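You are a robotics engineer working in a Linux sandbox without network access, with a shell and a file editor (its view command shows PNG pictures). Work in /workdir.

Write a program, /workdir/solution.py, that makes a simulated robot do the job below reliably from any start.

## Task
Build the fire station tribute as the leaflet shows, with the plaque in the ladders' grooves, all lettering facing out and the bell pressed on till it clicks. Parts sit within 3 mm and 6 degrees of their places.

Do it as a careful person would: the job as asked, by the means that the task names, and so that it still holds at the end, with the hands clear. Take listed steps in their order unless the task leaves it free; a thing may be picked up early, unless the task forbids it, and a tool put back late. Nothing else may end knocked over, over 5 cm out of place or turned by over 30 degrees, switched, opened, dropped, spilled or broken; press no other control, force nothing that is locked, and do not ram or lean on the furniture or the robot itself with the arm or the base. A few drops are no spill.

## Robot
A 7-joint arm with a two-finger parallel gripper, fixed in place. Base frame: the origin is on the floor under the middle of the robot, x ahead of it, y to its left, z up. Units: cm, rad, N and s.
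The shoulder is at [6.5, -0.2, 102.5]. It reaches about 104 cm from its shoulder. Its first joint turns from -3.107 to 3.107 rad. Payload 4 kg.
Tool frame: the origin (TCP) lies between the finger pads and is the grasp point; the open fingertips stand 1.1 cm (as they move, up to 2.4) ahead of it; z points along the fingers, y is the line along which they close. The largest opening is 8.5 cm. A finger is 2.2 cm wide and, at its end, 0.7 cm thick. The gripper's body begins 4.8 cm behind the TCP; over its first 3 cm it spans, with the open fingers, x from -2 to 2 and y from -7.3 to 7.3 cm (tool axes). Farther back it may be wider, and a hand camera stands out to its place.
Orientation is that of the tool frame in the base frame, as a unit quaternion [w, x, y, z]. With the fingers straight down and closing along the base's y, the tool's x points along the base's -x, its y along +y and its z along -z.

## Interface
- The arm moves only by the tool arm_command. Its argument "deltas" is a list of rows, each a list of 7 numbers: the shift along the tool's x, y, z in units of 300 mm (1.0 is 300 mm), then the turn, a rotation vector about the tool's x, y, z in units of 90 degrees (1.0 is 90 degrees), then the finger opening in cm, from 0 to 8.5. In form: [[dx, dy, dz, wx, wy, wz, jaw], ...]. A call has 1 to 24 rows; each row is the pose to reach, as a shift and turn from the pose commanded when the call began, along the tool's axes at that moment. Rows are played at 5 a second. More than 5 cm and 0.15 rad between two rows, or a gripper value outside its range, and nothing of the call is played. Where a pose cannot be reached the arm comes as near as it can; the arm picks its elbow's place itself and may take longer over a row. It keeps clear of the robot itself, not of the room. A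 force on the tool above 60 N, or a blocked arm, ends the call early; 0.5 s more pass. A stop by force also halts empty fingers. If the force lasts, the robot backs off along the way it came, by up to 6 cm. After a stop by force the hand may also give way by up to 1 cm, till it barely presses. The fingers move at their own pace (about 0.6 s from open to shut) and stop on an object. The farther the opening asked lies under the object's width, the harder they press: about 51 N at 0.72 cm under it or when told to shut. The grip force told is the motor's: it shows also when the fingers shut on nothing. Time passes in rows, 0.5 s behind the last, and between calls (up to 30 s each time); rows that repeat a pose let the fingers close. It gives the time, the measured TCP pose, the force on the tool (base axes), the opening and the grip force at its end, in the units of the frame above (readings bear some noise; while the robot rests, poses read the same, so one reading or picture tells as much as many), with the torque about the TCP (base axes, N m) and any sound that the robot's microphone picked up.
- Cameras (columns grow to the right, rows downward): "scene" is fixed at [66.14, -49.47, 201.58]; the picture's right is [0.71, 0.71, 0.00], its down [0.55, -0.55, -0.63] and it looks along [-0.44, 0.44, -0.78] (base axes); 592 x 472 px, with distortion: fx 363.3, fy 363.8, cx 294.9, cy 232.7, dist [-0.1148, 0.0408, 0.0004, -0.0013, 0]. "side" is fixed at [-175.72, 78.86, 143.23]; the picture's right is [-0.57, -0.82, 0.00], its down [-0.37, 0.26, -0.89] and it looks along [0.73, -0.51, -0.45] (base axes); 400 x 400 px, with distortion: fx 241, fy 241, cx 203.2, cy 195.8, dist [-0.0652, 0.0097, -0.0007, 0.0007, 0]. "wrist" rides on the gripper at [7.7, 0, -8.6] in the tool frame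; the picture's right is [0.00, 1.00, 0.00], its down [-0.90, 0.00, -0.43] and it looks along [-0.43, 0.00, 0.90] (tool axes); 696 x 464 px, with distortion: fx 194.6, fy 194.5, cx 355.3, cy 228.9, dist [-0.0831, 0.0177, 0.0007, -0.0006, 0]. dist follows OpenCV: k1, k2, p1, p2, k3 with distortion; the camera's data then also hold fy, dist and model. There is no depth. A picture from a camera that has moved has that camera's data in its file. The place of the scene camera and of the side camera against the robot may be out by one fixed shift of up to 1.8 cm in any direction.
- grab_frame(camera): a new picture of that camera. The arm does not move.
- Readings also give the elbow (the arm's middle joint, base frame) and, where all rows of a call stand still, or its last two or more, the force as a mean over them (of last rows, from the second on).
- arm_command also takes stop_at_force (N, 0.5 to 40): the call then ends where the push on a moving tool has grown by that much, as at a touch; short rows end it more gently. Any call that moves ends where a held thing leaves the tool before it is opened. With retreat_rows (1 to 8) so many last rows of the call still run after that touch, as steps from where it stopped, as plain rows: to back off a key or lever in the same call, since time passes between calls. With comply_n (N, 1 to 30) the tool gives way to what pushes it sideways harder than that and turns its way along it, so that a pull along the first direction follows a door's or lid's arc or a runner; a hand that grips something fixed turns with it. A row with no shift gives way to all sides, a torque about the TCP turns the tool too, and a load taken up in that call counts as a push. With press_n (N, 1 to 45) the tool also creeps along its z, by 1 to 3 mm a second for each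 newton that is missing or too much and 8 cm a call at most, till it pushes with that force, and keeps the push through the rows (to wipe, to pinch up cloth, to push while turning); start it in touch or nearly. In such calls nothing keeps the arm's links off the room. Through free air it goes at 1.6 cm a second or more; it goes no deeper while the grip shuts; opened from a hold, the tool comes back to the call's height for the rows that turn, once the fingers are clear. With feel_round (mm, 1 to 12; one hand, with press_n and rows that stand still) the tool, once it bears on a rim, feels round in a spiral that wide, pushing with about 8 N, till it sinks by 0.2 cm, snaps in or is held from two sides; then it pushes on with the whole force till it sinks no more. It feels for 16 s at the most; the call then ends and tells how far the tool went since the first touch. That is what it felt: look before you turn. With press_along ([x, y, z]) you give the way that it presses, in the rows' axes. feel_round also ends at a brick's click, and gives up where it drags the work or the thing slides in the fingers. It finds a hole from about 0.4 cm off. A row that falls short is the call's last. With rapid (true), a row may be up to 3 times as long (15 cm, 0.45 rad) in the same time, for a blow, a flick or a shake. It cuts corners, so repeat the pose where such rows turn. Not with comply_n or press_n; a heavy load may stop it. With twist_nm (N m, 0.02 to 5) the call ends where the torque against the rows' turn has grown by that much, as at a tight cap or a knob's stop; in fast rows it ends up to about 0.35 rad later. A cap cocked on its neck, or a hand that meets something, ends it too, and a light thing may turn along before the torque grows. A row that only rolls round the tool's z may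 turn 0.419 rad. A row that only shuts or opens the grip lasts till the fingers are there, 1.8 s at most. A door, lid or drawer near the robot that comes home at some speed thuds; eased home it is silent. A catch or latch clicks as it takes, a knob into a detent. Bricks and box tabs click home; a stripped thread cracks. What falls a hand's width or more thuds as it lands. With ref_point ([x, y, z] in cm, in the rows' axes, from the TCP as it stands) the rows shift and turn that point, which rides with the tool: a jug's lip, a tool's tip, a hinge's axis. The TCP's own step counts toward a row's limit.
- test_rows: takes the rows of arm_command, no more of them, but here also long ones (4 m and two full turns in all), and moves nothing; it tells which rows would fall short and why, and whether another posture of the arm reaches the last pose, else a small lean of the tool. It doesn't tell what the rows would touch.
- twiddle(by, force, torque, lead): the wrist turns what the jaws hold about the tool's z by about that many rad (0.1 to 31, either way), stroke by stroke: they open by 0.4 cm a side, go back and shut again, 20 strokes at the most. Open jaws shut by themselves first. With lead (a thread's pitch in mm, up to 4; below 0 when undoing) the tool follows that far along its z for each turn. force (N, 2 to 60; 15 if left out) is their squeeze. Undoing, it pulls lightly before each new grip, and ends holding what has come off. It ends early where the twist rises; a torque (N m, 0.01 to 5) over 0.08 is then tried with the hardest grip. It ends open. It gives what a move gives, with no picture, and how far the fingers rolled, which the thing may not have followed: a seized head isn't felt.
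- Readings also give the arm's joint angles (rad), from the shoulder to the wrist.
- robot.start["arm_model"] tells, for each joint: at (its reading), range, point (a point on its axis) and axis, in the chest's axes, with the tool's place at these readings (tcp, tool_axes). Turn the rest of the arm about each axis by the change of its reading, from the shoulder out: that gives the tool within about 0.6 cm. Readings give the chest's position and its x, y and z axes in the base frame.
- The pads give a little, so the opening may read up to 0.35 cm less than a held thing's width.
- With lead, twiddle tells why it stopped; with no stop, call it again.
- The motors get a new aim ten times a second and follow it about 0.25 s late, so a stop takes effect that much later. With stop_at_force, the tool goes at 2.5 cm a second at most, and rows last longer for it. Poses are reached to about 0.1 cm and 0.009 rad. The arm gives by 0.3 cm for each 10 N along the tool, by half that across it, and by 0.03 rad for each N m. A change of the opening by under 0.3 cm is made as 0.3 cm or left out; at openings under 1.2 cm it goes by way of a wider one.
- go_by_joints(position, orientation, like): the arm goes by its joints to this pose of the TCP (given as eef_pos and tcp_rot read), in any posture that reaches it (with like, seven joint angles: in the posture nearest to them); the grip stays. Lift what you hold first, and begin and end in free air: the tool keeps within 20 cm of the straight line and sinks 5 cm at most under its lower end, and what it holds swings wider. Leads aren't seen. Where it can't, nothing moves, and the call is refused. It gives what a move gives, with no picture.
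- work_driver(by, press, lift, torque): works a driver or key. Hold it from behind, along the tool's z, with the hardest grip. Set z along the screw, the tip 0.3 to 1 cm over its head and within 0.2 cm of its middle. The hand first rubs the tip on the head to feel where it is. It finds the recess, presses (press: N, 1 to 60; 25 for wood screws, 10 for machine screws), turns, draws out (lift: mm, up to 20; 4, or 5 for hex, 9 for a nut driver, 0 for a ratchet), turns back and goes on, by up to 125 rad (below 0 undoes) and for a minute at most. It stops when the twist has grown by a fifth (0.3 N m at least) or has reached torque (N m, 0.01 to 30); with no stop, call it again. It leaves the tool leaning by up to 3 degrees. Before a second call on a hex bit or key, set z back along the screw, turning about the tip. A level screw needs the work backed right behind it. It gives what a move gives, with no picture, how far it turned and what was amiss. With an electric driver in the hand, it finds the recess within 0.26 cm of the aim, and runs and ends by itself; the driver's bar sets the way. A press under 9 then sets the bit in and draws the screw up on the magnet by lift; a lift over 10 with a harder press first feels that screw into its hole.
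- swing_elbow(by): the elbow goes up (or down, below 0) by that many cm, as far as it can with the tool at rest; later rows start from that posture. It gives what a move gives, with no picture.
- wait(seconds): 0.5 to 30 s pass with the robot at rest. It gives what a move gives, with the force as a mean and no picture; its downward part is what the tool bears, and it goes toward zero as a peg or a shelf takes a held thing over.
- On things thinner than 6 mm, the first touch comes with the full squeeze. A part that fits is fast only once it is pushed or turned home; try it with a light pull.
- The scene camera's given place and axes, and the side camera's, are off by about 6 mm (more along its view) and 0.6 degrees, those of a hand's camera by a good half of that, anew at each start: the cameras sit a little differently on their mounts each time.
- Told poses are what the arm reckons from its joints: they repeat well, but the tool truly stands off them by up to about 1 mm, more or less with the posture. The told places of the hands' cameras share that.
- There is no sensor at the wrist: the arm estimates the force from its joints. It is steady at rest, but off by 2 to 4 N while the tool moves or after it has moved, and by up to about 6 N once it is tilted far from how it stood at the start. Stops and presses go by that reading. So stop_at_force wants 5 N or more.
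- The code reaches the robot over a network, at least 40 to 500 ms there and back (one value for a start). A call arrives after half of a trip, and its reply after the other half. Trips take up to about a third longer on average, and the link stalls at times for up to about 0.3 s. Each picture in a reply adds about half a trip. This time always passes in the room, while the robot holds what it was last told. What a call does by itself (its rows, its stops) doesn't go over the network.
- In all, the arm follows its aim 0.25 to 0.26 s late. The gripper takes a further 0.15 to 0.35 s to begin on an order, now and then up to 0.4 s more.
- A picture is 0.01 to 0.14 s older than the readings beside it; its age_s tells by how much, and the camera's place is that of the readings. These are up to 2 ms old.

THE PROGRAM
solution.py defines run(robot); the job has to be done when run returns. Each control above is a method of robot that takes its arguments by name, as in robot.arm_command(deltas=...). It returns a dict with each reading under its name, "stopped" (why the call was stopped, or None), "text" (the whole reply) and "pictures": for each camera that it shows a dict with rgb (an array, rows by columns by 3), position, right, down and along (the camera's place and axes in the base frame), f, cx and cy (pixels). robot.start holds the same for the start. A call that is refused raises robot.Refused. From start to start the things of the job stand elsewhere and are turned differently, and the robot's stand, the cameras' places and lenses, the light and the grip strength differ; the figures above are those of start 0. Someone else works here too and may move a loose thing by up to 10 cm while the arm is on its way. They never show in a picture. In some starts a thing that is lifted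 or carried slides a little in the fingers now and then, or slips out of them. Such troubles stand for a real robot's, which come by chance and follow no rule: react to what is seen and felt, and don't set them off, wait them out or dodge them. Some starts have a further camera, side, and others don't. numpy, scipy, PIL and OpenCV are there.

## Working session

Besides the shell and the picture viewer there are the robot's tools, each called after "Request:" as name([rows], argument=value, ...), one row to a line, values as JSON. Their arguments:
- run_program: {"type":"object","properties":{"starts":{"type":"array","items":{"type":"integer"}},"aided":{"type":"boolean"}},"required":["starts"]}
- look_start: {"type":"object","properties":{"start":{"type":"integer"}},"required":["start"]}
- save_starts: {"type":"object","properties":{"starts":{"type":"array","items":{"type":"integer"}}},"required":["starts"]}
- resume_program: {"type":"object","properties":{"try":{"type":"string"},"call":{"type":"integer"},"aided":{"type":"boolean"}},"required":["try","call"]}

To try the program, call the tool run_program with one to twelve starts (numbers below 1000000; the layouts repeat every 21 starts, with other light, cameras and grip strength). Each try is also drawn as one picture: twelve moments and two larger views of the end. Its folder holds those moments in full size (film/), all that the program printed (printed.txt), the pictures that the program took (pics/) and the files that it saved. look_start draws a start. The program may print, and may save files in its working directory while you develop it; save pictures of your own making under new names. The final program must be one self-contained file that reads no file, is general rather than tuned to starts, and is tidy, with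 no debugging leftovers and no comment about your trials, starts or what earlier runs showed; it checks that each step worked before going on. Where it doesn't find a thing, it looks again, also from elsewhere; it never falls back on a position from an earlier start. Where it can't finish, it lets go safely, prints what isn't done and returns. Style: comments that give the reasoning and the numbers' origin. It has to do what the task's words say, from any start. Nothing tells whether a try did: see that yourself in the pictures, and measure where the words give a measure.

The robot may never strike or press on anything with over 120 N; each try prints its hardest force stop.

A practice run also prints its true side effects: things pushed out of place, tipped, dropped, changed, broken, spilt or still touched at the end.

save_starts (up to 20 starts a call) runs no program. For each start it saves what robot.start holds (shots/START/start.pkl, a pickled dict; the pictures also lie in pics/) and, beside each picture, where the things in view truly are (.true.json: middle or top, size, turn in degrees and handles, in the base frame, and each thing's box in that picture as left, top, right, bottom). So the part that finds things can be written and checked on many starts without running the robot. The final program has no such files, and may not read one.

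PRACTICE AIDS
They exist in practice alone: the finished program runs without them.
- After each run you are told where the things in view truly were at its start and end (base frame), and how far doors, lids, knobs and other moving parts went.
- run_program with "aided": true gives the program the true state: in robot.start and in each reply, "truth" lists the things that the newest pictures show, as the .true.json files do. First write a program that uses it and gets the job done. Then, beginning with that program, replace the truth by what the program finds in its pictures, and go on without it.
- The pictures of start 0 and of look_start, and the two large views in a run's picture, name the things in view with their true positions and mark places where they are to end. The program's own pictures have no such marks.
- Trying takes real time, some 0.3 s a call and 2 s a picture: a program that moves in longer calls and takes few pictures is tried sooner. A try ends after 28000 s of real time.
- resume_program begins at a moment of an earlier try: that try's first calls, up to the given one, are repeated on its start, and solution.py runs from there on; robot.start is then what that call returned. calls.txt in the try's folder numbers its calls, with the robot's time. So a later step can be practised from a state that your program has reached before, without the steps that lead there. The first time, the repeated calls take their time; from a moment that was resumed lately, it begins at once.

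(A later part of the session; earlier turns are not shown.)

```bash
cd /workdir && python fin.py /tmp/final.py && sed -n 1,620p /tmp/final.py
```

```text
unused def run
2241 lines
"""Builds the fire station tribute, going by the hand camera and by touch.

The fixed cameras only show roughly where the red base is.  The hand camera is calibrated on the
base, and then looks over the board.  Each part has a small solid model whose edges are fitted to
close pictures, which is fine enough for slots with under a millimetre of play.

The parts are added in the leaflet's order.  For each, a planner finds a hold that has room both
where the part is and at its place, with stops on the way if it has to be turned over.  The part
is lowered to a touch, and the work goes on only once it has been seen in its place.  What has
been moved or has fallen is searched for, and taken from wherever it lies.
"""

from functools import cached_property, lru_cache
from itertools import islice, product

import cv2
import numpy as np
from scipy.spatial import ConvexHull
from scipy.spatial.transform import Rotation

# ---------------------------------------------------------------------------------------------
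# Poses are 4 x 4 matrices.  Lengths are in cm, and angles in degrees unless they are called rad.
# ---------------------------------------------------------------------------------------------

UP = np.array([0.0, 0.0, 1.0])
SAME = np.eye(4)


def shift(x=0.0, y=0.0, z=0.0):
    pose = np.eye(4)
    pose[:3, 3] = x, y, z
    return pose


def spin(rotvec):
    pose = np.eye(4)
    pose[:3, :3] = Rotation.from_rotvec(np.radians(rotvec)).as_matrix()
    return pose


def rot_x(angle):
    return spin([angle, 0, 0])


def rot_y(angle):
    return spin([0, angle, 0])


def rot_z(angle):
    return spin([0, 0, angle])


def inv(pose):
    return np.linalg.inv(pose)


def apply(pose, points):
    return np.asarray(points, float) @ pose[:3, :3].T + pose[:3, 3]


def step_pose(six):
    """The pose for a shift and a rotation vector."""
    return shift(*six[:3]) @ spin(six[3:])


def pose_step(pose):
    """The shift and rotation vector of a pose."""
    return np.r_[pose[:3, 3], np.degrees(Rotation.from_matrix(pose[:3, :3]).as_rotvec())]


def wrap(angle):
    return (angle + 180) % 360 - 180


def heading(vector):
    return np.degrees(np.arctan2(vector[1], vector[0]))


def norm(vectors):
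    return np.linalg.norm(vectors, axis=-1)


def unit(vectors):
    return vectors / np.maximum(norm(vectors), 1e-12)[..., None]


# ---------------------------------------------------------------------------------------------
# Shapes
# ---------------------------------------------------------------------------------------------

class Shape:
    """A solid as flat faces, with the edges that a camera may see and convex blocks round it.

    An edge row holds its two ends and the normals of the two faces that meet there.  A crease
    shows from every side; any other edge only where it lies on the outline.  A block is given
    by its corners.
    """

    def __init__(self, faces=(), edges=(), crease=(), blocks=()):
        self.faces = [np.asarray(face, float) for face in faces]
        self.edges = np.asarray(edges, float).reshape(-1, 4, 3)
        self.crease = np.asarray(crease, bool)
        self.blocks = list(blocks)

    def __add__(self, other):
        return Shape(self.faces + other.faces, np.r_[self.edges, other.edges],
                     np.r_[self.crease, other.crease], self.blocks + other.blocks)

    def at(self, pose):
        edges = self.edges @ pose[:3, :3].T
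        edges[:, :2] += pose[:3, 3]
        return Shape([apply(pose, face) for face in self.faces], edges, self.crease,
                     [apply(pose, block) for block in self.blocks])

    @cached_property
    def triangles(self):
        return np.array([t for face in self.faces for t in triangulate(face)]).reshape(-1, 3, 3)

    @cached_property
    def corners(self):
        return np.concatenate(self.blocks)

    @cached_property
    def planes(self):
        """The blocks' face planes in one table, and the row where each block begins."""
        tables = [np.unique(ConvexHull(block).equations.round(4), axis=0) for block in self.blocks]
        return np.concatenate(tables), np.cumsum([0] + [len(t) for t in tables[:-1]])

    def outside(self, points):
        """How far, at least, each point lies outside; below 0 inside."""
        planes, starts = self.planes
        heights = planes[:, :3] @ points.T + planes[:, 3:]
        return np.maximum.reduceat(heights, starts).min(0)

    @lru_cache(None)
    def skin(self, spacing):
        """Points all over the surface, edges and corners among them."""
        points = []
        for a, b, c in self.triangles:
            count = int(np.ceil(max(norm(b - a), norm(c - b), norm(a - c)) / spacing))
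            i, j = np.triu_indices(count + 1)
            points.append(a + np.outer(i, b - a) / count + np.outer(count - j, c - a) / count)
        points = np.concatenate(points)
        # Of those that share a cell, the one farthest from the middle is kept.
        points = points[np.argsort(-norm(points - self.corners.mean(0)))]
        return points[np.unique(np.round(points / spacing), axis=0, return_index=True)[1]]


def triangulate(face):
    """Cuts a flat polygon into triangles by clipping its ears."""
    normal = np.cross(face, np.roll(face, -1, 0)).sum(0) if len(face) > 4 else None
    corners, triangles = list(face), []
    while len(corners) > 3:
        for i in range(len(corners)):
            ear = np.array([corners[i - 2], corners[i - 1], corners[i]])
            if normal is None:
                break
            sides = np.roll(ear, -1, 0) - ear
            inside = np.cross(sides, np.array(corners)[:, None] - ear) @ normal > 1e-9
            if np.cross(sides[0], sides[1]) @ normal > 0 and not inside.all(1).any():
                break
        triangles.append(ear)
        del corners[i - 1]
    return triangles + [np.array(corners)]


def walls(outline):
    """The corners of an anticlockwise outline, the next corners and the outward normals."""
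    a = np.c_[np.asarray(outline, float), np.zeros(len(outline))]
    b = np.roll(a, -1, 0)
    return a, b, unit(np.cross(b - a, UP))


def prism(outline, low, high):
    a, b, out = walls(outline)
    lo, hi = low * UP, high * UP
    faces, edges = [a + hi, (a + lo)[::-1]], []
    for i in range(len(a)):
        faces.append([a[i] + lo, b[i] + lo, b[i] + hi, a[i] + hi])
        edges += [[a[i] + hi, b[i] + hi, out[i], UP], [a[i] + lo, b[i] + lo, out[i], -UP],
                  [a[i] + lo, a[i] + hi, out[i], out[i - 1]]]
    return Shape(faces, edges, [True] * len(edges), [np.r_[a + lo, a + hi]])


def rim(outline, height):
    """The upper edges of a pocket."""
    a, b, out = walls(outline)
    edges = [[a[i] + height * UP, b[i] + height * UP, -out[i], UP] for i in range(len(a))]
    return Shape([], edges, [True] * len(edges))


def rectangle(length, width, x=0.0, y=0.0):
    return np.array([[-1, -1], [1, -1], [1, 1], [-1, 1]]) * [length / 2, width / 2] + [x, y]


def polygon(radius, sides):
    angles = 2 * np.pi * np.arange(sides) / sides
    return radius * np.c_[np.cos(angles), np.sin(angles)]


def box(length, width, low, high, x=0.0, y=0.0):
    return prism(rectangle(length, width, x, y), low, high)


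def lathe(profile, sides=16):
    """A turned solid from (radius, height) pairs, listed from the bottom up."""
    profile = np.array([(0, profile[0][1]), *profile, (0, profile[-1][1])], float)
    rings = [np.c_[polygon(r, sides), np.full(sides, z)] for r, z in profile]
    between = unit(np.c_[polygon(1, sides) + np.roll(polygon(1, sides), -1, 0), np.zeros(sides)])
    normals = [unit(between * dz - UP * dr) for dr, dz in np.diff(profile, axis=0)]
    faces, edges, crease = [rings[1][::-1], rings[-2]], [], []
    for k in range(1, len(profile) - 1):
        # Where the profile bends by under 50 degrees, the shading hardly changes.
        sharp = normals[k - 1][0] @ normals[k][0] < np.cos(np.radians(50))
        for i in range(sides):
            j = (i + 1) % sides
            edges.append([rings[k][i], rings[k][j], normals[k - 1][i], normals[k][i]])
            crease.append(sharp)
            if k < len(profile) - 2:
                faces.append([rings[k][i], rings[k][j], rings[k + 1][j], rings[k + 1][i]])
                edges.append([rings[k][i], rings[k + 1][i], normals[k][i], normals[k][i - 1]])
                crease.append(False)
    blocks = [np.r_[low, high] for low, high in zip(rings, rings[1:]) if high[0, 2] > low[0, 2]]
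    return Shape(faces, edges, crease, blocks)


def hidden(eye, points, triangles):
    """Which points have one of the triangles between them and the eye."""
    if not len(triangles) or not len(points):
        return np.zeros(len(points), bool)
    rays = points - eye
    a, b, c = (triangles - eye).transpose(1, 0, 2)
    volume = np.einsum("ij,ij->i", a, np.cross(b, c))
    keep = np.abs(volume) > 1e-9
    a, b, c, volume = a[keep], b[keep], c[keep], volume[keep]
    # A ray is a blend of the three corner rays; it passes the triangle if no share is negative,
    # and ends behind it if they add up to more than one.  0.5 % spares a point its own faces.
    shares = [rays @ (np.cross(p, q).T / volume) for p, q in ((b, c), (c, a), (a, b))]
    through = (shares[0] >= 0) & (shares[1] >= 0) & (shares[2] >= 0)
    return (through & (sum(shares) > 1.005)).any(1)


# ---------------------------------------------------------------------------------------------
# Pictures, and fitting shapes to their edges
# ---------------------------------------------------------------------------------------------

# The hand camera in the tool frame, from the robot's description; calibration refines it.
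MOUNT = np.eye(4)
MOUNT[:3] = np.c_[[0, 1, 0], unit(np.array([-0.9027, 0, -0.4303])),
                  unit(np.array([-0.4303, 0, 0.9027])), [7.7, 0, -8.6]]
NOTHING = np.zeros((0, 3, 3))


class View:
    """One picture with its camera's pose and lens."""

    def __init__(self, picture):
        axes = np.c_[picture["right"], picture["down"], picture["along"]]
        self.told = shift(*picture["position"])
        self.told[:3, :3] = Rotation.from_matrix(axes).as_matrix()
        self.camera = self.told
        self.tool = self.told @ inv(MOUNT)
        self.focal = np.array([picture["f"], picture.get("fy", picture["f"])])
        self.centre = np.array([picture["cx"], picture["cy"]])
        self.dist = np.asarray(picture.get("dist", np.zeros(5)), float)
        self.rgb = np.asarray(picture["rgb"], np.float32)
        self.gap, self.fingers = None, NOTHING

    @property
    def eye(self):
        return self.camera[:3, 3]

    def project(self, points):
        local = (np.asarray(points, float) - self.eye) @ self.camera[:3, :3]
        depth = np.maximum(local[..., 2], 1e-3)
        x, y = (np.clip(local[..., i] / depth, -3, 3) for i in (0, 1))
        k1, k2, p1, p2, k3 = self.dist
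        r2 = x * x + y * y
        gain = 1 + r2 * (k1 + r2 * (k2 + r2 * k3))
        bent = np.stack([x * gain + 2 * p1 * x * y + p2 * (r2 + 2 * x * x),
                         y * gain + 2 * p2 * x * y + p1 * (r2 + 2 * y * y)], -1)
        return bent * self.focal + self.centre

    def rays(self, pixels):
        lens = np.array([[self.focal[0], 0, self.centre[0]], [0, self.focal[1], self.centre[1]],
                         [0, 0, 1]])
        flat = cv2.undistortPoints(np.array(pixels, float).reshape(-1, 1, 2), lens, self.dist)
        return np.c_[flat[:, 0], np.ones(len(flat))] @ self.camera[:3, :3].T

    def inside(self, pixels, margin=2):
        size = np.array(self.rgb.shape[1::-1])
        return ((pixels > margin) & (pixels < size - 1 - margin)).all(-1)

    def sample(self, pixels, image=None):
        """Values at a 2-D array of pixel places."""
        pixels = pixels.astype(np.float32)
        return cv2.remap(self.rgb if image is None else image, pixels[..., 0], pixels[..., 1],
                         cv2.INTER_CUBIC, borderMode=cv2.BORDER_REPLICATE)


def edge_points(view, shape, pose, blockers, spacing=2.0):
    """Points, some pixels apart, on the edges that the view shows: (points, directions)."""
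    eye = apply(inv(pose), view.eye)
    a, b, n1, n2 = shape.edges.transpose(1, 0, 2)
    sight = unit(eye - (a + b) / 2)
    front1, front2 = (sight * n1).sum(1) > 0, (sight * n2).sum(1) > 0
    shown = np.where(shape.crease, front1 | front2, front1 != front2)
    a, b = a[shown], b[shown]
    length = norm(view.project(apply(pose, a)) - view.project(apply(pose, b)))
    count = np.clip(np.round(length / spacing), 1, 60).astype(int)
    owner = np.repeat(np.arange(len(a)), count)
    share = (np.arange(len(owner)) - (np.cumsum(count) - count)[owner] + 0.5) / count[owner]
    points = a[owner] + (b - a)[owner] * share[:, None]
    world = apply(pose, points)
    seen = (view.inside(view.project(world), 6) & ~hidden(eye, points, shape.triangles)
            & ~hidden(view.eye, world, np.r_[blockers, view.fingers]))
    return points[seen], unit(b - a)[owner][seen]


PROFILE_STEP = 0.25


def edge_profiles(view, points, directions, reach):
    """The colour change across each edge point: (pixels, normals, offsets, strengths)."""
    pixels = view.project(points)
    along = unit(view.project(points + 0.01 * directions) - pixels)
    normals = along[:, ::-1] * [1, -1]
    offsets = np.arange(-reach - 0.75, reach + 0.76, PROFILE_STEP)
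    line = pixels[:, None] + offsets[None, :, None] * normals[:, None]
    colours = sum(view.sample(line + side * along[:, None]) for side in (-0.9, 0, 0.9)) / 3
    change = colours[:, 6:] - colours[:, :-6]
    return pixels, normals, offsets[3:-3], norm(change) / 1.5


def edge_peaks(offsets, strengths, width):
    """The strongest change near each point: (offset in pixels, weight)."""
    middle = strengths[:, 1:-1]
    peak = (middle >= strengths[:, :-2]) & (middle > strengths[:, 2:])
    score = middle * peak * np.exp(-0.5 * (offsets[1:-1] / width) ** 2)
    rows, best = np.arange(len(score)), score.argmax(1) + 1
    # The middle of the peak's upper half is steadier under grain than its top.
    height = strengths[rows, best]
    near = np.abs(offsets - offsets[best][:, None]) <= 1.0
    mass = np.maximum(strengths - 0.7 * height[:, None], 0) * near + 1e-9
    found = (mass * offsets).sum(1) / mass.sum(1)
    weight = height ** 2 / (height ** 2 + 12.0 ** 2) * (score.max(1) > 0)
    return found, weight


def adjust(sightings, poses_of, spread, widths, blockers=NOTHING):
    """Fits numbers x, each about 0 with the given spread, till shapes meet the pictures' edges.

    A sighting is a view and a shape; poses_of(x) gives the shape's pose for each.  Each round
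    looks for edges within one of the widths (pixels).  Returns x and the share of edges met.
    """
    views, spread = [view for view, _ in sightings], np.maximum(spread, 1e-4)
    x, met = np.zeros(len(spread)), 0.0
    for width in widths:
        found = {}
        for i, ((view, shape), pose) in enumerate(zip(sightings, poses_of(x))):
            points, directions = edge_points(view, shape, pose, blockers)
            if len(points):
                pixels, normals, offsets, strengths = edge_profiles(
                    view, apply(pose, points), directions @ pose[:3, :3].T, 2 * width + 1)
                offset, weight = edge_peaks(offsets, strengths, width)
                found[i] = points, pixels + normals * offset[:, None], normals, weight
        if not found:
            return x, 0.0

        def errors(x):
            poses = poses_of(x)
            return np.concatenate([((views[i].project(apply(poses[i], points)) - seen) * across)
                                   .sum(1) for i, (points, seen, across, _) in found.items()])

        weights = np.concatenate([entry[3] for entry in found.values()])
        error = errors(x)
        slopes = np.array([(errors(x + 1e-3 * e) - error) / 1e-3 for e in np.eye(len(x))]).T
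        step = np.zeros(len(x))
        for _ in range(8):
            # Cauchy weights shed wrong edges; a right one is good to about a pixel.
            trust = weights / (1 + ((error + slopes @ step) / (0.35 * width)) ** 2)
            step = -np.linalg.solve(slopes.T @ (slopes * trust[:, None]) + np.diag(spread ** -2),
                                    slopes.T @ (trust * error) + x / spread ** 2)
        x = x + step
        met = np.mean(weights * np.exp(-((error + slopes @ step) / 0.8) ** 2))
    return x, met


def fit(views, shape, pose, spread, widths=(3, 2, 1, 1), blockers=NOTHING, frame=None):
    """The pose refined by the views, and the share of edges met.

    The spread tells how far it may shift and turn in the frame: by default level, at the shape.
    """
    frame = shift(*pose[:3, 3]) if frame is None else frame
    local = inv(frame) @ pose
    x, met = adjust([(view, shape) for view in views],
                    lambda x: [frame @ step_pose(x) @ local] * len(views), spread, widths, blockers)
    return frame @ step_pose(x) @ local, met


# ---------------------------------------------------------------------------------------------
# The kit.  Sizes were measured by fitting these shapes to close pictures of the parts.  A part's
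# origin is the middle of its underside; x runs along it, and its lettering faces -y.  The
# base's frame has its origin on the board under the base's middle, and -y is the front.
# ---------------------------------------------------------------------------------------------

TWO = [(-1.2, -1.7), (1.2, -1.7), (1.2, -1.0), (-0.4, -1.0), (-0.4, -0.75), (1.2, 0.12),
       (1.2, 1.2), (0.7, 1.7), (-0.7, 1.7), (-1.2, 1.2), (-1.2, 0.6), (-0.46, 0.6),
       (-0.46, 1.0), (0.48, 1.0), (0.48, 0.5), (-1.2, -0.33)]
FOUR = [(0.05, -1.7), (0.8, -1.7), (0.8, -1.0), (1.25, -1.0), (1.25, -0.3), (0.8, -0.3),
        (0.8, 1.7), (-0.15, 1.7), (-1.25, -0.3), (-1.25, -1.0), (0.05, -1.0)]
FOUR_EYE = [(-0.5, -0.3), (0.05, -0.3), (0.05, 0.8)]

PLATE = box(5, 0.5, 0, 3)
PLAQUE = box(6.1, 0.4, 0, 7.4)
BEAM = box(11.2, 1.8, 0, 1.4) + lathe([(0.25, 1.4), (0.25, 2.0)], 8)
BELL = lathe([(1.4, 0), (1.33, 0.25), (1.06, 0.6), (0.94, 1.0), (0.92, 1.5), (0.86, 2.0),
              (0.68, 2.3), (0.28, 2.62), (0.28, 2.75)])
BARREL = lathe([(1.3, 0), (1.3, 0.85), (0.87, 0.97), (0.87, 3.92), (1.22, 3.92), (1.22, 4.04),
                (0.87, 4.15), (0.69, 4.75), (0.25, 5.05), (0.25, 5.5)])
NOZZLE = lathe([(0.42, 0.87), (0.42, 0.96), (0.51, 0.96), (0.51, 1.46), (0.07, 1.62)], 12)
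NOZZLES = sum((NOZZLE.at(shift(z=2.76) @ rot_z(a) @ rot_x(90)) for a in (0, 120, 240)), Shape())
HYDRANT = BARREL + NOZZLES
CAPS = np.array([p for p in NOZZLES.skin(0.25) if norm(p[:2]) > 1.1])
# A ladder is a solid foot, two rails and seven rungs; the rail on its +x side has the groove.
GROOVED = [(0.4, -0.5), (1.1, -0.5), (1.1, -0.3), (0.76, -0.3), (0.76, 0.3), (1.1, 0.3),
           (1.1, 0.5), (0.4, 0.5)]
LADDER = sum((box(1.11, 0.3, z - 0.12, z + 0.12, x=-0.155) for z in np.arange(2.4, 8.5)),
             box(2.2, 1, 0, 1.4) + box(0.39, 1, 1.4, 9.6, x=-0.905) + prism(GROOVED, 1.4, 9.6))

TIER = 3.0                                      # the height of the base's upper face
BASE = prism(polygon(10, 6), 0, 1.2) + prism(polygon(8, 6), 1.2, TIER)
POCKETS = sum([rim(rectangle(5.145, 0.66, y=-7.57), 1.2).at(rot_z(a)) for a in (-60, 0, 60)]
              + [rim(rectangle(2.27, 1.08, x, 1.6), TIER) for x in (-3.9, 3.9)],
              rim(polygon(1.567, 6) + (-5.2, -1.8), TIER))
TABLE = -0.9                                    # its height, counted from the board's face
BOARD = box(76, 33, -5, 0)                      # the base stands 4 cm behind its middle


def holder(length, width, height):
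    """A wooden stand; its part stands on the board, in a slot that leaves 5 mm walls."""
    return box(length, width, 0, height) + rim(rectangle(length - 1, width - 1), height)


def turns(step):
    return [rot_z(angle) for angle in range(0, 360, step)]


class Grip:
    """Two opposite faces to hold a part by.

    In the grip's frame the fingers close along y.  The pads can bear on the patch (x from, x to,
    z from, z to).  The fingers are aimed at one of the (x, z) spots, best at the first, and their
    tips go past it by deepest at most.
    """

    def __init__(self, frame, width, patch, spots, cost=0.0, deepest=1.2):
        self.frame, self.width, self.cost, self.deepest = frame, width, cost, deepest
        x, z = np.meshgrid(np.linspace(*patch[:2], 15), np.linspace(*patch[2:], 31))
        self.patch = apply(self.frame, np.c_[x.ravel(), np.zeros(x.size), z.ravel()])
        self.area = (patch[1] - patch[0]) * (patch[3] - patch[2])
        self.aims = [self.frame @ shift(x, 0, z) for x, z in spots]


class Part:
    """One part: its look, its place in the tribute, and what is known of it now.

    home is its seated pose in the base's frame and depth how far it goes down into its seat.
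    twins are the turns that leave it the same, and rests the turns on which it lies firmly.
    Let go on the board with a lean of up to slant degrees, it falls upright by itself.
    """

    def __init__(self, name, shape, colour, home, depth, grips, twins=(SAME,), rests=(SAME,),
                 slant=0, stand=None, lettered=False):
        self.name, self.shape, self.colour, self.stand = name, shape, colour, stand
        self.sign = "red" if colour == "red" else "not red"     # tells it from the base and board
        self.home, self.depth, self.grips, self.slant = home, depth, grips, slant
        self.twins, self.rests, self.lettered = list(twins), list(rests), lettered
        low, high = shape.corners.min(0), shape.corners.max(0)
        self.middle, self.size = (low + high) / 2, high - low
        self.corners = box(*self.size[:2], low[2], high[2], *self.middle[:2]).corners
        self.core = 0.75 * shape.skin(0.5) + 0.25 * self.middle
        self.pose = self.stand_pose = None
        self.last = None                        # its pose before it went missing
        self.face = None                        # its lettering, as first seen
        self.fallen = False                     # whether it may lie on any side
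        self.confirmed = False                  # whether it has been seen in its place
        self.picks = 0
        self.shunned = []                       # the tool poses of failed picks
        self.absent = []                        # where it was expected, but wasn't
        self.lock = None                        # the part that goes on top and holds it in

    def lose(self):
        self.last, self.pose, self.confirmed = self.pose, None, False

    def miss(self):
        self.absent.append(self.centre)
        self.lose()

    @property
    def locked(self):
        return self.lock is not None and self.lock.confirmed

    @property
    def centre(self):
        return apply(self.pose, self.middle)

    def turned(self, turn):
        """The turn, made about the part's middle."""
        return shift(*self.middle) @ turn @ shift(*-self.middle)

    def apart(self, a, b):
        """How far its corners lie apart in two poses, at most, twins counting as the same."""
        corners = apply(inv(a) @ b, self.corners)
        return min(norm(apply(twin, self.corners) - corners).max() for twin in self.twins)


PLATE_STAND, LADDER_STAND = holder(6.17, 1.67, 0.65), holder(3.33, 2.15, 1.2)
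PLAQUE_STAND = holder(7.3, 1.52, 1.35)


def kit():
    """The parts in the order of the leaflet's steps, with the places that it shows.

    The last spots and grips of a part are only needed after a fall.
    """
    across, flatwise, flat = rot_z(90), shift(z=0.7) @ rot_x(90), [rot_x(90), rot_x(-90)]
    # The upper tier is 4 mm behind a plate's slot, so the pads hold it by their very edges.
    by_ends = Grip(across, 5, (-0.25, 0.25, 0, 3),
                   [(0, 2.3), (-0.85, 2.3), (0.85, 2.3), (-1.05, 2.3), (0, 1.5), (0, 0.7)])
    plates = [Part(f"{colour} name plate", PLATE, colour, rot_z(side) @ shift(0, -7.57, 0.5), 0.7,
                   [by_ends, Grip(SAME, 0.5, (-2.5, 2.5, 0, 3), [(0, 2.6)], 1.5)],
                   rests=[SAME, *flat], stand=PLATE_STAND, lettered=True)
              for colour, side in (("black", -60), ("gold", 0), ("white", 60))]
    by_faces = Grip(flatwise, 1.4, (-1.1, 1.1, -1.6, 1.6), [(0, 0)], 0.5)
    sides = [SAME, *flat, rot_y(90), rot_y(-90), rot_x(180)]
    two = Part("digit 2", prism(TWO, 0, 1.4), "gold", shift(-1.61, -4.2, 2.6), 0.4,
               [Grip(SAME, 3.4, (-0.7, 0.7, 0, 1.4), [(0, 1.05), (0, 0.35)]),
                Grip(across, 2.4, (-1.35, 0.85, 0, 1.4), [(-0.25, 1.05), (-0.25, 0.35)], 0.5),
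                by_faces], rests=sides, slant=45)
    four = Part("digit 4", prism(FOUR, 0, 1.4) + rim(FOUR_EYE, 1.4), "gold",
                shift(1.63, -4.2, 2.6), 0.4,
                [Grip(SAME, 3.4, (0.05, 0.8, 0, 1.4), [(0.42, 1.05), (0.42, 0.35)]),
                 Grip(across, 2.5, (-1, -0.3, 0, 1.4), [(-0.65, 1.05), (-0.65, 0.35)], 0.5),
                 by_faces], rests=sides, slant=45)
    hydrant = Part("hydrant", HYDRANT, "gold", shift(-5.2, -1.8, 2.4), 0.6,
                   [Grip(rot_z(turn), 2.44, (-0.3, 0.3, 3.8, 4.1), [(0, 3.95)], deepest=0.5)
                    for turn in range(0, 180, 15)], turns(120), slant=12)
    ladders = [Part(f"{side} ladder", LADDER, "grey", shift(x, 1.6, 1.6) @ rot_z(turn), 1.4,
                    [Grip(SAME, 1, (-1.1, 1.1, 0, 9.6), [(0, 8.8), (0, 7.2), (0, 5.8), (0, 0.8)]),
                     Grip(across, 2.2, (-0.5, 0.5, 0, 9.6),
                          [(0, 8.8), (0, 7.2), (0, 5.8), (0, 0.8)], 0.4)],
                    rests=[SAME, *flat], stand=LADDER_STAND)
               for side, x, turn in (("left", -3.9, 0), ("right", 3.9, 180))]
    plaque = Part("plaque", PLAQUE, "black", shift(0, 1.6, TIER), 8.2,
                  [Grip(SAME, 0.4, (-3, 3, 0, 7.4), [(0, 6.4), (0, 5), (0, 3.8)]),
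                   Grip(across, 6.1, (-0.2, 0.2, 0, 7.4), [(0, 6.4), (0, 5), (0, 2.4), (0, 1)], 1)],
                  rests=flat, stand=PLAQUE_STAND, lettered=True)
    beam = Part("beam", BEAM, "red", shift(0, 1.6, 10.6), 0.6,
                [Grip(SAME, 1.8, (-5.6, 5.6, 0, 1.4), [(0, 1), (-2.2, 1), (2.2, 1)]),
                 Grip(flatwise, 1.4, (-5.6, 5.6, -0.9, 0.9), [(-2.2, 0), (2.2, 0)], 0.5)],
                turns(180), [SAME, *flat], slant=45)
    bell = Part("bell", BELL, "gold", shift(0, 1.6, 12.0), 0.6,
                [Grip(rot_z(turn), 1.86, (-0.3, 0.3, 1, 1.8),
                      [(0, 1.4)] + [(0, 2), (-0.5, 1.9), (0.5, 1.9)] * (turn == 0), deepest=0.5)
                 for turn in range(0, 180, 15)], turns(15), slant=30)
    for part, lock in zip([*ladders, plaque, beam], [plaque, plaque, beam, bell]):
        part.lock = lock
    return [*plates, two, four, hydrant, *ladders, plaque, beam, bell]


# ---------------------------------------------------------------------------------------------
# The gripper, in the tool frame: from its description and its outline in the hand camera
# ---------------------------------------------------------------------------------------------

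OPEN = 8.5


def tip_ahead(gap):
    """The fingers swing on 5.75 cm links, so their tips come forward as they close."""
    return np.sqrt(5.75 ** 2 - (gap / 2 - 0.57) ** 2) - 3.3


def slab(outline, half):
    """A convex (y, z) outline, drawn out along x."""
    outline = np.array(outline, float)
    return prism(outline[ConvexHull(outline).vertices], -half, half).at(rot_z(90) @ rot_x(90))


@lru_cache(None)
def pads(gap):
    y, tip = gap / 2, tip_ahead(gap)
    pad = slab([(y, tip), (y + 0.7, tip), (y + 0.7, tip - 3.75), (y, tip - 3.75)], 1.1)
    return pad + pad.at(rot_z(180))


@lru_cache(None)
def links(gap):
    y, tip = gap / 2, tip_ahead(gap)
    finger = (slab([(y + 0.7, tip - 1.5), (y + 1.3, tip - 2), (y + 3.15, tip - 4.9),
                    (y + 2.9, tip - 5.6), (y + 0.2, tip - 4.9), (y + 0.2, tip - 3.8)], 1.35)
              + slab([(y + 0.2, tip - 4.2), (y + 1.3, tip - 4.2), (1.9, -8), (0.7, -8)], 1.95)
              + slab([(y + 2, tip - 5), (y + 3.15, tip - 5), (6.9, -8.5), (3, -8.5)], 1.35))
    return finger + finger.at(rot_z(180)) + box(4, 4.4, -8, -4.8) + box(7.5, 5, -8.5, -7.8)


# What lies behind the fingers: the wrist, and a generous box round the camera and its bracket.
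WRIST = lathe([(5, -34), (5, -8.5)], 10) + box(9, 11, -14, -7.3, x=6)


@lru_cache(None)
def hand_points(gap, then=None):
    """Points on the hand, and for each how far a thing could reach in between it and the next.

    With a second opening, they cover all that the fingers pass on their way to it.
    """
    gaps = [gap]
    if then not in (None, gap):
        gaps = np.linspace(gap, then, 2 + int(abs(then - gap) / 1.5))
    skins = [WRIST.skin(1.5), np.concatenate([links(g).skin(0.6) for g in gaps]),
```

```bash
cd /workdir && sed -n 620,1110p /tmp/final.py
```

```text
    skins = [WRIST.skin(1.5), np.concatenate([links(g).skin(0.6) for g in gaps]),
             np.concatenate([pads(g).skin(0.25) for g in gaps])]
    return np.concatenate(skins), np.repeat([0.7, 0.25, 0], [len(skin) for skin in skins])


# ---------------------------------------------------------------------------------------------
# The arm
# ---------------------------------------------------------------------------------------------

SHOULDER = np.array([6.0, 0.0, 102.5])
UPPER_ARM, FOREARM, HAND = 42.2, 31.5, 31.0     # from the joint places in the arm's model
HALF_STEP = np.array([0.07] * 3 + [0.33] * 3)    # poses are reached to 0.1 cm and 0.009 rad
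DOWN = rot_x(180)                               # fingers down, camera on the +x side


def upright(x, y, z, yaw):
    return shift(x, y, z) @ rot_z(yaw) @ DOWN


def bearing(pose):
    """The direction in which the wrist lies from the shoulder."""
    return heading(apply(pose, [0, 0, -HAND]) - SHOULDER)


def unfold(pose):
    """A tool pose as (x, y, z, lean about x, lean about y, roll).

    The roll is counted from the arm's own direction, as the last joint counts it, so a straight
    line between two such rows never passes that joint's stop.
    """
    axis = np.cross(-UP, pose[:3, 2])
    lean = unit(axis) * np.degrees(np.arctan2(norm(axis), -pose[2, 2]))
    roll = wrap(heading((spin(-lean) @ pose)[:3, 0]) - bearing(pose))
    return np.r_[pose[:3, 3], lean[:2], roll]


def fold(row):
    pose = shift(*row[:3]) @ spin([row[3], row[4], 0])
    return pose @ rot_z(row[5] + bearing(pose @ DOWN)) @ DOWN


def within_reach(pose, spare=1.0):
    """Whether the arm, with its elbow up, can take this pose with its joints off their stops.

    Plans keep something spare, so that the corrections made on the spot stay within reach.
    """
    wrist = apply(pose, [0, 0, -HAND]) - SHOULDER
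    span = norm(wrist)
    if not 27 + spare < span < UPPER_ARM + FOREARM - 0.1 - 0.35 * spare:
        return False
    dip = np.arccos((span ** 2 + FOREARM ** 2 - UPPER_ARM ** 2) / (2 * span * FOREARM))
    along = wrist / span
    forearm = (np.cos(dip) * along - np.sin(dip) * unit(UP - along * along[2])) @ pose[:3, :3]
    # The sixth joint stops at 117 degrees and the seventh at 175.
    bend = np.degrees(np.arccos(forearm[2]))
    roll, last = unfold(pose)[5], heading(forearm)
    if bend > 115 - 3 * spare:
        return False
    # Pointing outwards, the hand bends through the forearm's line and the wrist needn't wind.
    outwards = abs(wrap(heading(pose[:3, 2]) - heading(wrist))) < 60 - 15 * min(spare, 1)
    if outwards and abs(roll) < 90 - 15 * spare:
        return True
    return (bend > 15 + 5 * spare and abs(last - roll) < 110 - 10 * spare
            and max(abs(roll), abs(last)) < 170 - 8 * spare)


def drawn_in(pose):
    """The nearest pose within reach, found by moving in or out and by leaning less; or None."""
    row, inward = unfold(pose), unit(SHOULDER[:2] - pose[:2, 3])
    changes = sorted(product(np.arange(-12, 30, 0.75), (1, 0.7, 0.4, 0)),
                     key=lambda change: abs(change[0]) + 8 * (1 - change[1]))
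    options = (fold(np.r_[row[:2] + pull * inward, row[2], share * row[3:5], row[5]])
               for pull, share in changes)
    return next(filter(within_reach, options), None)


def distance(a, b):
    """How far two poses are apart: (cm, degrees)."""
    step = pose_step(inv(a) @ b)
    return norm(step[:3]), norm(step[3:])


def between(a, b, stride=4.0, turn=7.0):
    """Poses from behind a up to b, with no step over the stride or the turn."""
    first, last = unfold(a), unfold(b)
    count = max(1, int(np.ceil(distance(a, b)[0] / stride)))
    while True:
        poses = [fold(first + (last - first) * k / count) for k in range(count + 1)]
        widest = max(distance(p, q)[1] for p, q in zip(poses, poses[1:]))
        if widest <= turn:
            return poses[1:]
        count = max(count + 1, int(count * widest / turn))


class Dropped(Exception):
    """The part has left the fingers."""


class Arm:
    """The robot's calls, in absolute poses.  span is the opening on a held part, else None."""

    def __init__(self, robot):
        self.robot = robot
        self.jaw, self.span, self.clicks = OPEN, None, 0
        self.fix = np.eye(4)
        self.note(robot.start)
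        self.aim = self.pose

    def note(self, reply):
        w, x, y, z = reply["tcp_rot"]
        self.pose = self.fix @ shift(*reply["eef_pos"]) @ spin(
            Rotation.from_quat([x, y, z, w]).as_rotvec(degrees=True))
        self.gap = reply["finger_gap"]
        self.force = np.array(reply["force"], float)
        self.joints = np.degrees(reply["joint angles"])
        self.stopped = reply.get("stopped")
        self.clicks += any(word in str(reply.get("heard")) for word in ("snap", "click"))

    def picture(self):
        """A hand picture.  Its camera pose is finer than the readings, which are tied to it."""
        view = View(self.robot.grab_frame(camera="wrist")["pictures"]["wrist"])
        change = view.tool @ inv(self.pose)
        self.fix, self.pose, self.aim = change @ self.fix, view.tool, change @ self.aim
        view.gap = round(min(max(self.gap, 0), OPEN), 1)
        view.fingers = apply(view.tool, (pads(view.gap) + links(view.gap)).triangles)
        return view

    def play(self, poses, loaded=False, **options):
        """One call.  Rows count from the pose last commanded, which the robot doesn't tell."""
        back = inv(self.aim)
        rows = [[*(pose_step(back @ pose) / ([30] * 3 + [90] * 3)), self.jaw] for pose in poses]
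        self.note(self.robot.arm_command(deltas=np.array(rows).tolist(), **options))
        self.aim = poses[-1]
        error = pose_step(inv(self.aim) @ self.pose)
        short = not loaded and (norm(error[:3]) > 1 or norm(error[3:]) > 4)
        if self.stopped or short or "press_n" in options:
            self.aim = self.pose
        elif not loaded:
            # A free tool ends within half a motor step of the command; any more is our error.
            self.aim = self.aim @ step_pose(error - np.clip(error, -HALF_STEP, HALF_STEP))
        if self.span is not None and (self.gap < max(0.5 * self.span, self.span - 0.7)
                                      or "left the tool" in str(self.stopped)):
            self.span = None
            raise Dropped
        return not self.stopped and not short

    def move(self, *goals, stride=4.0, **options):
        """Goes through the poses; False if one is None, or the arm was stopped or fell short."""
        if any(goal is None for goal in goals):
            return False
        poses = []
        for goal in goals:
            # The arm follows a row late; a repeated row keeps it from cutting the corner.
            poses += between(poses[-1] if poses else self.aim, goal, stride) + [goal]
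        calls = np.array_split(poses + [goals[-1]], 1 + len(poses) // 22)
        return all(self.play([*call, call[-1]], **options) for call in calls)

    def square_up(self, height):
        """Takes the plain posture, elbow up and wrist unwound, that within_reach is made for."""
        self.move(shift(z=max(0, height - self.aim[2, 3])) @ self.aim)
        facing = bearing(self.pose)
        for radius, turn, rise in product((45, 38, 52), (0, 25, -25), (0, 8)):
            spot = apply(rot_z(facing + turn), [radius, 0, 0]) + SHOULDER
            goal = upright(*spot[:2], height + rise, facing + turn)
            try:
                self.note(self.robot.go_by_joints(
                    position=goal[:3, 3].tolist(),
                    orientation=np.roll(Rotation.from_matrix(goal[:3, :3]).as_quat(), 1).tolist(),
                    like=np.radians([facing + turn, 15, 0, 85, 0, 80, 0]).tolist()))
            except self.robot.Refused:
                continue
            self.aim = self.pose
            if np.abs(self.joints[[2, 4]]).max() < 45:
                return True
        return False

    def grip(self, jaw):
        self.jaw = float(np.clip(jaw, 0, OPEN))
        self.play([self.aim] * 3)


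# ---------------------------------------------------------------------------------------------
# Finding the base, and calibrating the hand camera on it
# ---------------------------------------------------------------------------------------------

def spot_base(view):
    """A red hexagon on blue, ranged by its known size: (score, pose up to sixths of a turn)."""
    red, green, blue = cv2.GaussianBlur(view.rgb, (0, 0), 0.7).transpose(2, 0, 1)
    mask = (red > 1.7 * np.maximum(green, blue)) & (red > 40)
    best = 0.0, None
    for contour in cv2.findContours(mask.astype(np.uint8), cv2.RETR_EXTERNAL,
                                    cv2.CHAIN_APPROX_NONE)[0]:
        rays = view.rays(contour[:, 0])
        if cv2.contourArea(contour) < 120 or rays[:, 2].max() > -0.1:
            continue
        outline = cv2.convexHull((rays[:, :2] / -rays[:, 2:]).astype(np.float32))
        sums = cv2.moments(outline)
        middle = np.array([sums["m10"], sums["m01"]]) / sums["m00"]
        # The hexagon covers 260 square cm, and its outline lies about 1 cm over the board.
        drop = np.sqrt(265 / sums["m00"])
        spokes = (rays[:, :2] / -rays[:, 2:] - middle) * drop
        sixth = (norm(spokes) ** 8 * np.exp(6j * np.arctan2(spokes[:, 1], spokes[:, 0]))).sum()
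        pose = (shift(*view.eye + np.r_[middle * drop, -drop - 1])
                @ rot_z(np.degrees(np.angle(sixth)) / 6))
        ring = view.project(apply(pose, np.c_[polygon(13, 36), np.zeros(36)]))
        colours = view.sample(ring[None])[0]
        on_blue = np.mean((colours[:, 2] > 1.1 * colours[:, 0]) & view.inside(ring))
        score = on_blue * min(1, 11 / norm(spokes).max()) ** 3
        # It has to be within the arm's reach, and on a table rather than on the floor.
        if norm(pose[:3, 3] - SHOULDER) < 100 and pose[2, 3] > 50 and score > best[0]:
            best = score, pose
    return best


def look_pose(point, height, roll=0, lean=0):
    """A tool pose at that height over the point, with the camera above the point."""
    yaw = heading(point - SHOULDER) + roll
    return drawn_in(shift(*point) @ rot_z(yaw) @ shift(-6, 0, height) @ rot_y(lean) @ DOWN)


def find_base(arm, spots, level):
    """The base's rough pose, or None; from that level the hand looks at the spots and round it."""
    spots = spots + [apply(rot_z(bearing(arm.pose) + turn), [55, 0, level - 35])
                     for turn in (0, 35, -35, 70, -70)]
    for spot in spots:
        for _ in range(3):
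            arm.move(look_pose(spot, max(level - spot[2], 24)))
            view = arm.picture()
            score, pose = spot_base(view)
            if score < 0.3:
                break
            spot = pose[:3, 3]
            pose, met = fit([view], BASE, pose, [1, 1, 2, 0, 0, 8], (8, 5, 3, 2, 1))
            # The outline repeats every 60 degrees; the pockets tell which side is the front.
            sides = sorted((fit([view], POCKETS, pose @ rot_z(turn), [0.1] * 3 + [0, 0, 0.5],
                                (1.5, 1), apply(pose, BASE.triangles))[1], turn)
                           for turn in range(0, 360, 60))
            if met > 0.3 and sides[-1][0] > 1.2 * sides[-2][0]:
                return pose @ rot_z(sides[-1][1])
            spot = spot + np.random.default_rng(len(spots)).uniform(-4, 4, 3) * [1, 1, 0]
    return None


def calibration_views(arm, base):
    """Pictures of the base from all round: turning tells the camera's mounting from the base's
    place, and leaning and the fingers' outline tell its height."""
    views, outward = [], heading(base[:3, 3] - SHOULDER)
    for roll, lean, height, jaw in ((0, 0, 15, 8.5), (-140, 0, 9, 8.5), (-70, 20, 9, 3.0),
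                                    (0, -25, 9, 3.0), (70, 20, 9, 0.0), (140, 0, 9, 8.5)):
        arm.jaw = jaw
        level = shift(*base[:3, 3] + height * UP) @ rot_z(outward + roll) @ shift(-1.5)
        options = [level @ rot_y(share * lean) @ DOWN for share in (1, 0.6, 0.3)]
        arm.move(next(filter(within_reach, options), drawn_in(level @ DOWN)))
        views.append(arm.picture())
    return views


def calibrate(views, base):
    """The camera's offset from its told pose, the base's pose, and the share of edges met."""
    def poses_of(x):
        offset = inv(step_pose(x[:6]))
        moves = [view.told @ offset @ inv(view.told) for view in views]
        return ([move @ base @ step_pose(x[6:]) for move in moves]
                + [move @ view.tool for move, view in zip(moves, views)])

    sightings = ([(view, BASE + POCKETS) for view in views]
                 + [(view, pads(view.gap)) for view in views])
    # The description allows the camera about 4 mm and 0.4 degrees; the board lies level.
    x, met = adjust(sightings, poses_of, [0.4] * 6 + [1, 1, 2, 0.02, 0.02, 3],
                    (12, 8, 5, 3, 2, 1, 1))
    return step_pose(x[:6]), base @ step_pose(x[6:]), met


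# ---------------------------------------------------------------------------------------------
# Finding parts.  Where all views agree that the board is covered, something stands; poses that
# fill that hull are guessed, and the pictures' edges decide between the guesses.
# ---------------------------------------------------------------------------------------------

CELL, PROBES = 0.2, 150
LAYERS = {"any": 1, "gold": 2, "red": 3, "black": 4, "white": 5, "not red": 6, "grey": 7}
ANY_SIDE = [rot_x(a) for a in (0, 90, 180, 270)] + [rot_y(90), rot_y(-90)]


def ramp(values, low, high):
    return np.clip((values - low) / (high - low), 0, 1)


def classify(view, board):
    """Layers of the picture: seen at all (not the hand), not bare ground, and each colour.

    Colours are log ratios against the board in the same picture, which cancels exposure and
    colour cast.  On that scale the grey table is 0.3 warm, and a shadow up to 0.8 dark.
    """
    height, width = view.rgb.shape[:2]
    hand = np.zeros((height, width), np.uint8)
    for triangle in np.clip(view.project(view.fingers), -2000, 2000):
        cv2.fillConvexPoly(hand, np.round(triangle).astype(np.int32), 1)
    hand[int(0.8 * height):] = 1
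    seen = cv2.dilate(hand, np.ones((5, 5), np.uint8)) == 0
    rays = view.rays(np.mgrid[:height, :width][::-1].reshape(2, -1).T) @ board[:3, :3]
    eye = apply(inv(board), view.eye)
    ground = (eye + rays * eye[2] / np.maximum(-rays[:, 2:], 1e-3)).reshape(height, width, 3)
    on_board = (np.abs(ground[..., :2]) < BOARD.corners.max(0)[:2] - 0.3).all(2)
    red, green, blue = np.log(cv2.GaussianBlur(view.rgb, (0, 0), 0.6) + 8).transpose(2, 0, 1)
    tones = np.array([red - blue, green - (red + blue) / 2, (red + green + blue) / 3])
    samples = tones[:, on_board & seen] if (on_board & seen).sum() > 500 else tones[:, seen]
    bare = samples[:, samples[0] < np.percentile(samples[0], 20) + 0.15]
    warm, green, light = tones - np.median(bare, 1)[:, None, None]
    vivid = ramp(warm, 0.35, 0.55)
    # Shade makes the board bluer, while a black part with a sheen is as dark but not so.
    off_blue = ramp(warm + 0.2 * np.maximum(-light, 0), 0.11, 0.24)
    covered = np.maximum.reduce([np.where(on_board, off_blue, ramp(warm, 0.4, 0.6)),
                                 ramp(-light, 0.6, 1.0), ramp(light, 0.25, 0.45),
                                 ramp(view.rgb.min(2), 215, 240)])
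    reddish = vivid * ramp(-green, 0.06, 0.2)
    layers = [np.ones_like(warm), covered, vivid * ramp(green, -0.06, 0.03), reddish,
              (1 - vivid) * ramp(-light, 0.4, 0.8),
              (1 - ramp(warm, 0.5, 0.7)) * ramp(light, -0.4, 0) * ramp(warm, 0.05, 0.2),
              covered * (1 - reddish), ramp(warm, 0.1, 0.25) * ramp(-warm, -0.9, -0.6)]
    return [(layer * seen).astype(np.float32) for layer in layers]


def votes(views, points, colours):
    """For a 2-D array of points, the share of views that show each colour there, and how many
    views see the point.  Near views count more."""
    total, count = 0, 0
    for view in views:
        pixels = view.project(points).astype(np.float32)
        shares = np.array([cv2.remap(view.layers[i], pixels, None, cv2.INTER_LINEAR)
                           for i in [0] + [LAYERS[colour] for colour in colours]])
        total, count = total + shares / norm(points - view.eye), count + shares[0]
    return total[1:] / (total[0] + 1e-4), count


@lru_cache(None)
def probes(shape):
    """So many points on the shape, followed by some that lie about 5 mm outside it."""
    random = np.random.default_rng(0)
    cloud = random.uniform(shape.corners.min(0) - 0.7, shape.corners.max(0) + 0.7, (4000, 3))
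    return np.r_[np.resize(random.permutation(shape.skin(0.3)), (PROBES, 3)),
                 cloud[np.abs(shape.outside(cloud) - 0.55) < 0.2][:120]]


class Ground:
    """A height map round a spot, in the board's frame, and the hull that views carve over it."""

    def __init__(self, views, board, things, spot, half, height):
        self.board, self.low = board, np.r_[np.asarray(spot) - half, -1.0]
        high = np.r_[np.add(spot, half), height]
        x, y, z = (np.arange(a, b, CELL) for a, b in zip(self.low, high))
        self.floor = np.full((len(x), len(y)), TABLE, np.float32)
        self.occupied = np.zeros(self.floor.shape, bool)
        for shape, pose in [(BOARD, board), *things]:
            for block in shape.blocks:
                block = apply(inv(board) @ pose, block)
                outline = cv2.convexHull(((block - self.low)[:, 1::-1] / CELL).astype(np.float32))
                top = np.full_like(self.floor, -9)
                cv2.fillConvexPoly(top, np.round(outline).astype(np.int32), block[:, 2].max())
                self.occupied |= (top > self.floor) & (shape not in (BOARD, BASE))
                self.floor = np.maximum(self.floor, top)
        self.views, self.cells = views, np.stack(np.meshgrid(x, y, z, indexing="ij"), -1)
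        self.hulls = {}

    def carve(self, cells, colour):
        points = apply(self.board, cells.reshape(len(cells), -1, 3))
        (covered, tinted), count = votes(self.views, points, ["any", colour])
        hull = covered ** 3 * ramp(tinted, 0.1, 0.6) * ramp(count, 1, 2)
        return hull.reshape(cells.shape[:-1])

    def footprints(self, on_board):
        """Unexplained patches on the board or else beside it, each as the (x, y) of its cells."""
        cells = self.cells[:, :, 0].copy()
        cells[..., 2] = np.maximum(self.floor, -0.5) + 0.35
        (covered, not_red), count = votes(self.views, apply(self.board, cells), ["any", "not red"])
        # The hull is a little wider than a known thing, so its surroundings are left out too.
        steps = cv2.morphologyEx(np.maximum(self.floor, 0), cv2.MORPH_GRADIENT, np.ones((5, 5)))
        mask = ((np.where(self.floor < 0.3, covered, not_red) > 0.55) & (count > 1.5)
                & ((self.floor > -0.5) == on_board) & (steps < 0.3) & ~self.occupied)
        for operation in (cv2.MORPH_CLOSE, cv2.MORPH_OPEN):
            mask = cv2.morphologyEx(mask.astype(np.uint8), operation, np.ones((3, 3), np.uint8))
        count, labels = cv2.connectedComponents(mask)
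        # What runs out of the map is the floor beyond the table, or the leaflet.
        border = np.r_[labels[0], labels[-1], labels[:, 0], labels[:, -1]]
        patches = [cells[labels == i][:, :2] for i in range(1, count) if i not in border]
        return [patch for patch in patches if len(patch) * CELL ** 2 > 1.5]

    def cell(self, points):
        index = np.clip((points - self.low) / CELL + 0.5, 0, np.array(self.cells.shape[:3]) - 1)
        return tuple(np.moveaxis(index.astype(int), -1, 0))

    def filled(self, part, points):
        """How well placed probes suit the hull: those on the part lie in it, the others don't."""
        if part.sign not in self.hulls:
            over_floor = self.cells[..., 2] > self.floor[..., None]
            self.hulls[part.sign] = self.carve(self.cells, part.sign) * over_floor
        cell = self.cell(points)
        values, shown = self.hulls[part.sign][cell], points[..., 2] > self.floor[cell[:2]] - CELL
        return (values[..., :PROBES].sum(-1) / np.maximum(shown[..., :PROBES].sum(-1), 10)
                - 0.6 * values[..., PROBES:].mean(-1))

    def score(self, part, pose):
        return self.filled(part, apply(inv(self.board) @ pose, probes(part.shape)))

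    def guesses(self, part, shape, spots, rests, lean, count):
        """The distinct poses that best fill the hull, as (score, pose): a random search.

        Each lies on one of its rests over one of the spots, leaning by that many degrees at most,
        and is let down till it touches the floor.
        """
        random = np.random.default_rng(0)
        middle = (shape.corners.min(0) + shape.corners.max(0)) / 2
        points = (probes(shape) - middle).astype(np.float32)

        def rate(rows):
            turn = (Rotation.from_rotvec(np.radians(rows[:, 2:5] * [1, 1, 0]))
                    * Rotation.from_rotvec(np.radians(rows[:, 2:5] * [0, 0, 1]))).as_matrix()
            poses = np.tile(np.eye(4, dtype=np.float32), (len(rows), 1, 1))
            poses[:, :3, :3] = turn @ np.array(rests)[rows[:, 5].astype(int), :3, :3]
            poses[:, :2, 3] = rows[:, :2]
            placed = points @ poses[:, :3, :3].transpose(0, 2, 1) + poses[:, None, :3, 3]
            on_part = placed[:, :PROBES]
            poses[:, 2, 3] = (self.floor[self.cell(on_part)[:2]] - on_part[..., 2]).max(1)
            placed[..., 2] += poses[:, 2, 3:]
            return self.filled(part, placed), self.board @ poses @ shift(*-middle)

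        size = int(1500 * len(rests) * (1 + lean / 10))
        rows = np.c_[random.choice(spots, size), random.uniform(-lean, lean, (size, 2)),
                     random.uniform(0, 360, size), random.integers(len(rests), size=size)]
        for spread in (1, 0.5, 0):
            score, poses = map(np.concatenate, zip(*map(rate, np.array_split(rows, 6))))
            kept = []
            for i in np.argsort(-score)[:40 * count]:
                if len(kept) < count and all(part.apart(poses[i], poses[k]) > 1 for k in kept):
                    kept.append(i)
            if spread:
                noise = random.normal(size=(100, 1, 6)) * [0.3, 0.3, lean / 6, lean / 6, 8, 0]
                rows = np.r_[rows[kept], (rows[kept] + spread * noise).reshape(-1, 6)]
        return [(score[i], poses[i]) for i in kept]


def tint(views, points, colour, blockers):
    """The share of the points that show the colour, and in how many views' worth they were seen."""
    total = np.zeros(2)
    for view in views:
        shown = points[~hidden(view.eye, points, blockers)]
        if len(shown):
            shares, seen = votes([view], shown[None], [colour])
            total += (shares[0] * seen).sum(), seen.sum()
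    return total[0] / (total[1] + 1e-6), total[1] / len(points)


def caps_aligned(views, pose, blockers):
    """The hydrant's pose, turned to where its silver caps are: its edges hardly tell that."""
    blockers = np.r_[blockers, apply(pose, BARREL.triangles)]
    return max((pose @ rot_z(turn) for turn in range(-60, 60, 3)),
               key=lambda option: tint(views, apply(option, CAPS), "grey", blockers)[0])


def lettering(views, part, pose, blockers):
    """The part's -y face, flattened and evened out, from the view that shows it best; or None."""
    x, z = np.meshgrid(np.linspace(-0.42, 0.42, 48), np.linspace(0.26, 0.74, 24))
    points = apply(pose, np.stack([x, np.full_like(x, -0.5), z], -1) * part.size)
    best, face = 0.2, None
    for view in views:
        pixels = view.project(points)
        shown = view.sample(pixels, view.layers[0]) > 0.5
        shown &= ~hidden(view.eye, points.reshape(-1, 3), blockers).reshape(x.shape)
        worth = unit(points[12, 24] - view.eye) @ pose[:3, 1] * shown.mean() ** 2
        if worth > best:
            grey = np.log(np.maximum(view.sample(pixels).mean(2), 0) + 20)
            grey[~shown] = np.median(grey[shown])
            best, face = worth, cv2.GaussianBlur(grey, (0, 0), 0.8) - cv2.blur(grey, (13, 1))
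    return face


def slid(view, part, pose):
    """The pose of a part that stands between the open fingers, anywhere along their pads."""
    along = unit(np.cross(view.tool[:3, 1], UP))
    # Edges that run across the pads are few, but they alone show such a shift, so they count again.
    shape = part.shape
    crossing = np.abs(unit(shape.edges[:, 1] - shape.edges[:, 0]) @ pose[:3, :3].T @ along) < 0.7
    crossing &= np.abs(shape.edges[:, 1, 2] - shape.edges[:, 0, 2]) < 0.1
    across, results = Shape(shape.faces, shape.edges[crossing], shape.crease[crossing]), []
    for way in np.linspace(-1.5, 1.5, 13):
        option, met = fit([view], shape, shift(*way * along) @ pose, [0.12, 0.12, 0, 0, 0, 3],
                          (2, 1, 1))
        met += fit([view], across, option, [0] * 6, (1,))[1]
        results.append((met - 0.06 * abs(way), option))
    return max(results, key=lambda result: result[0])[1]
```

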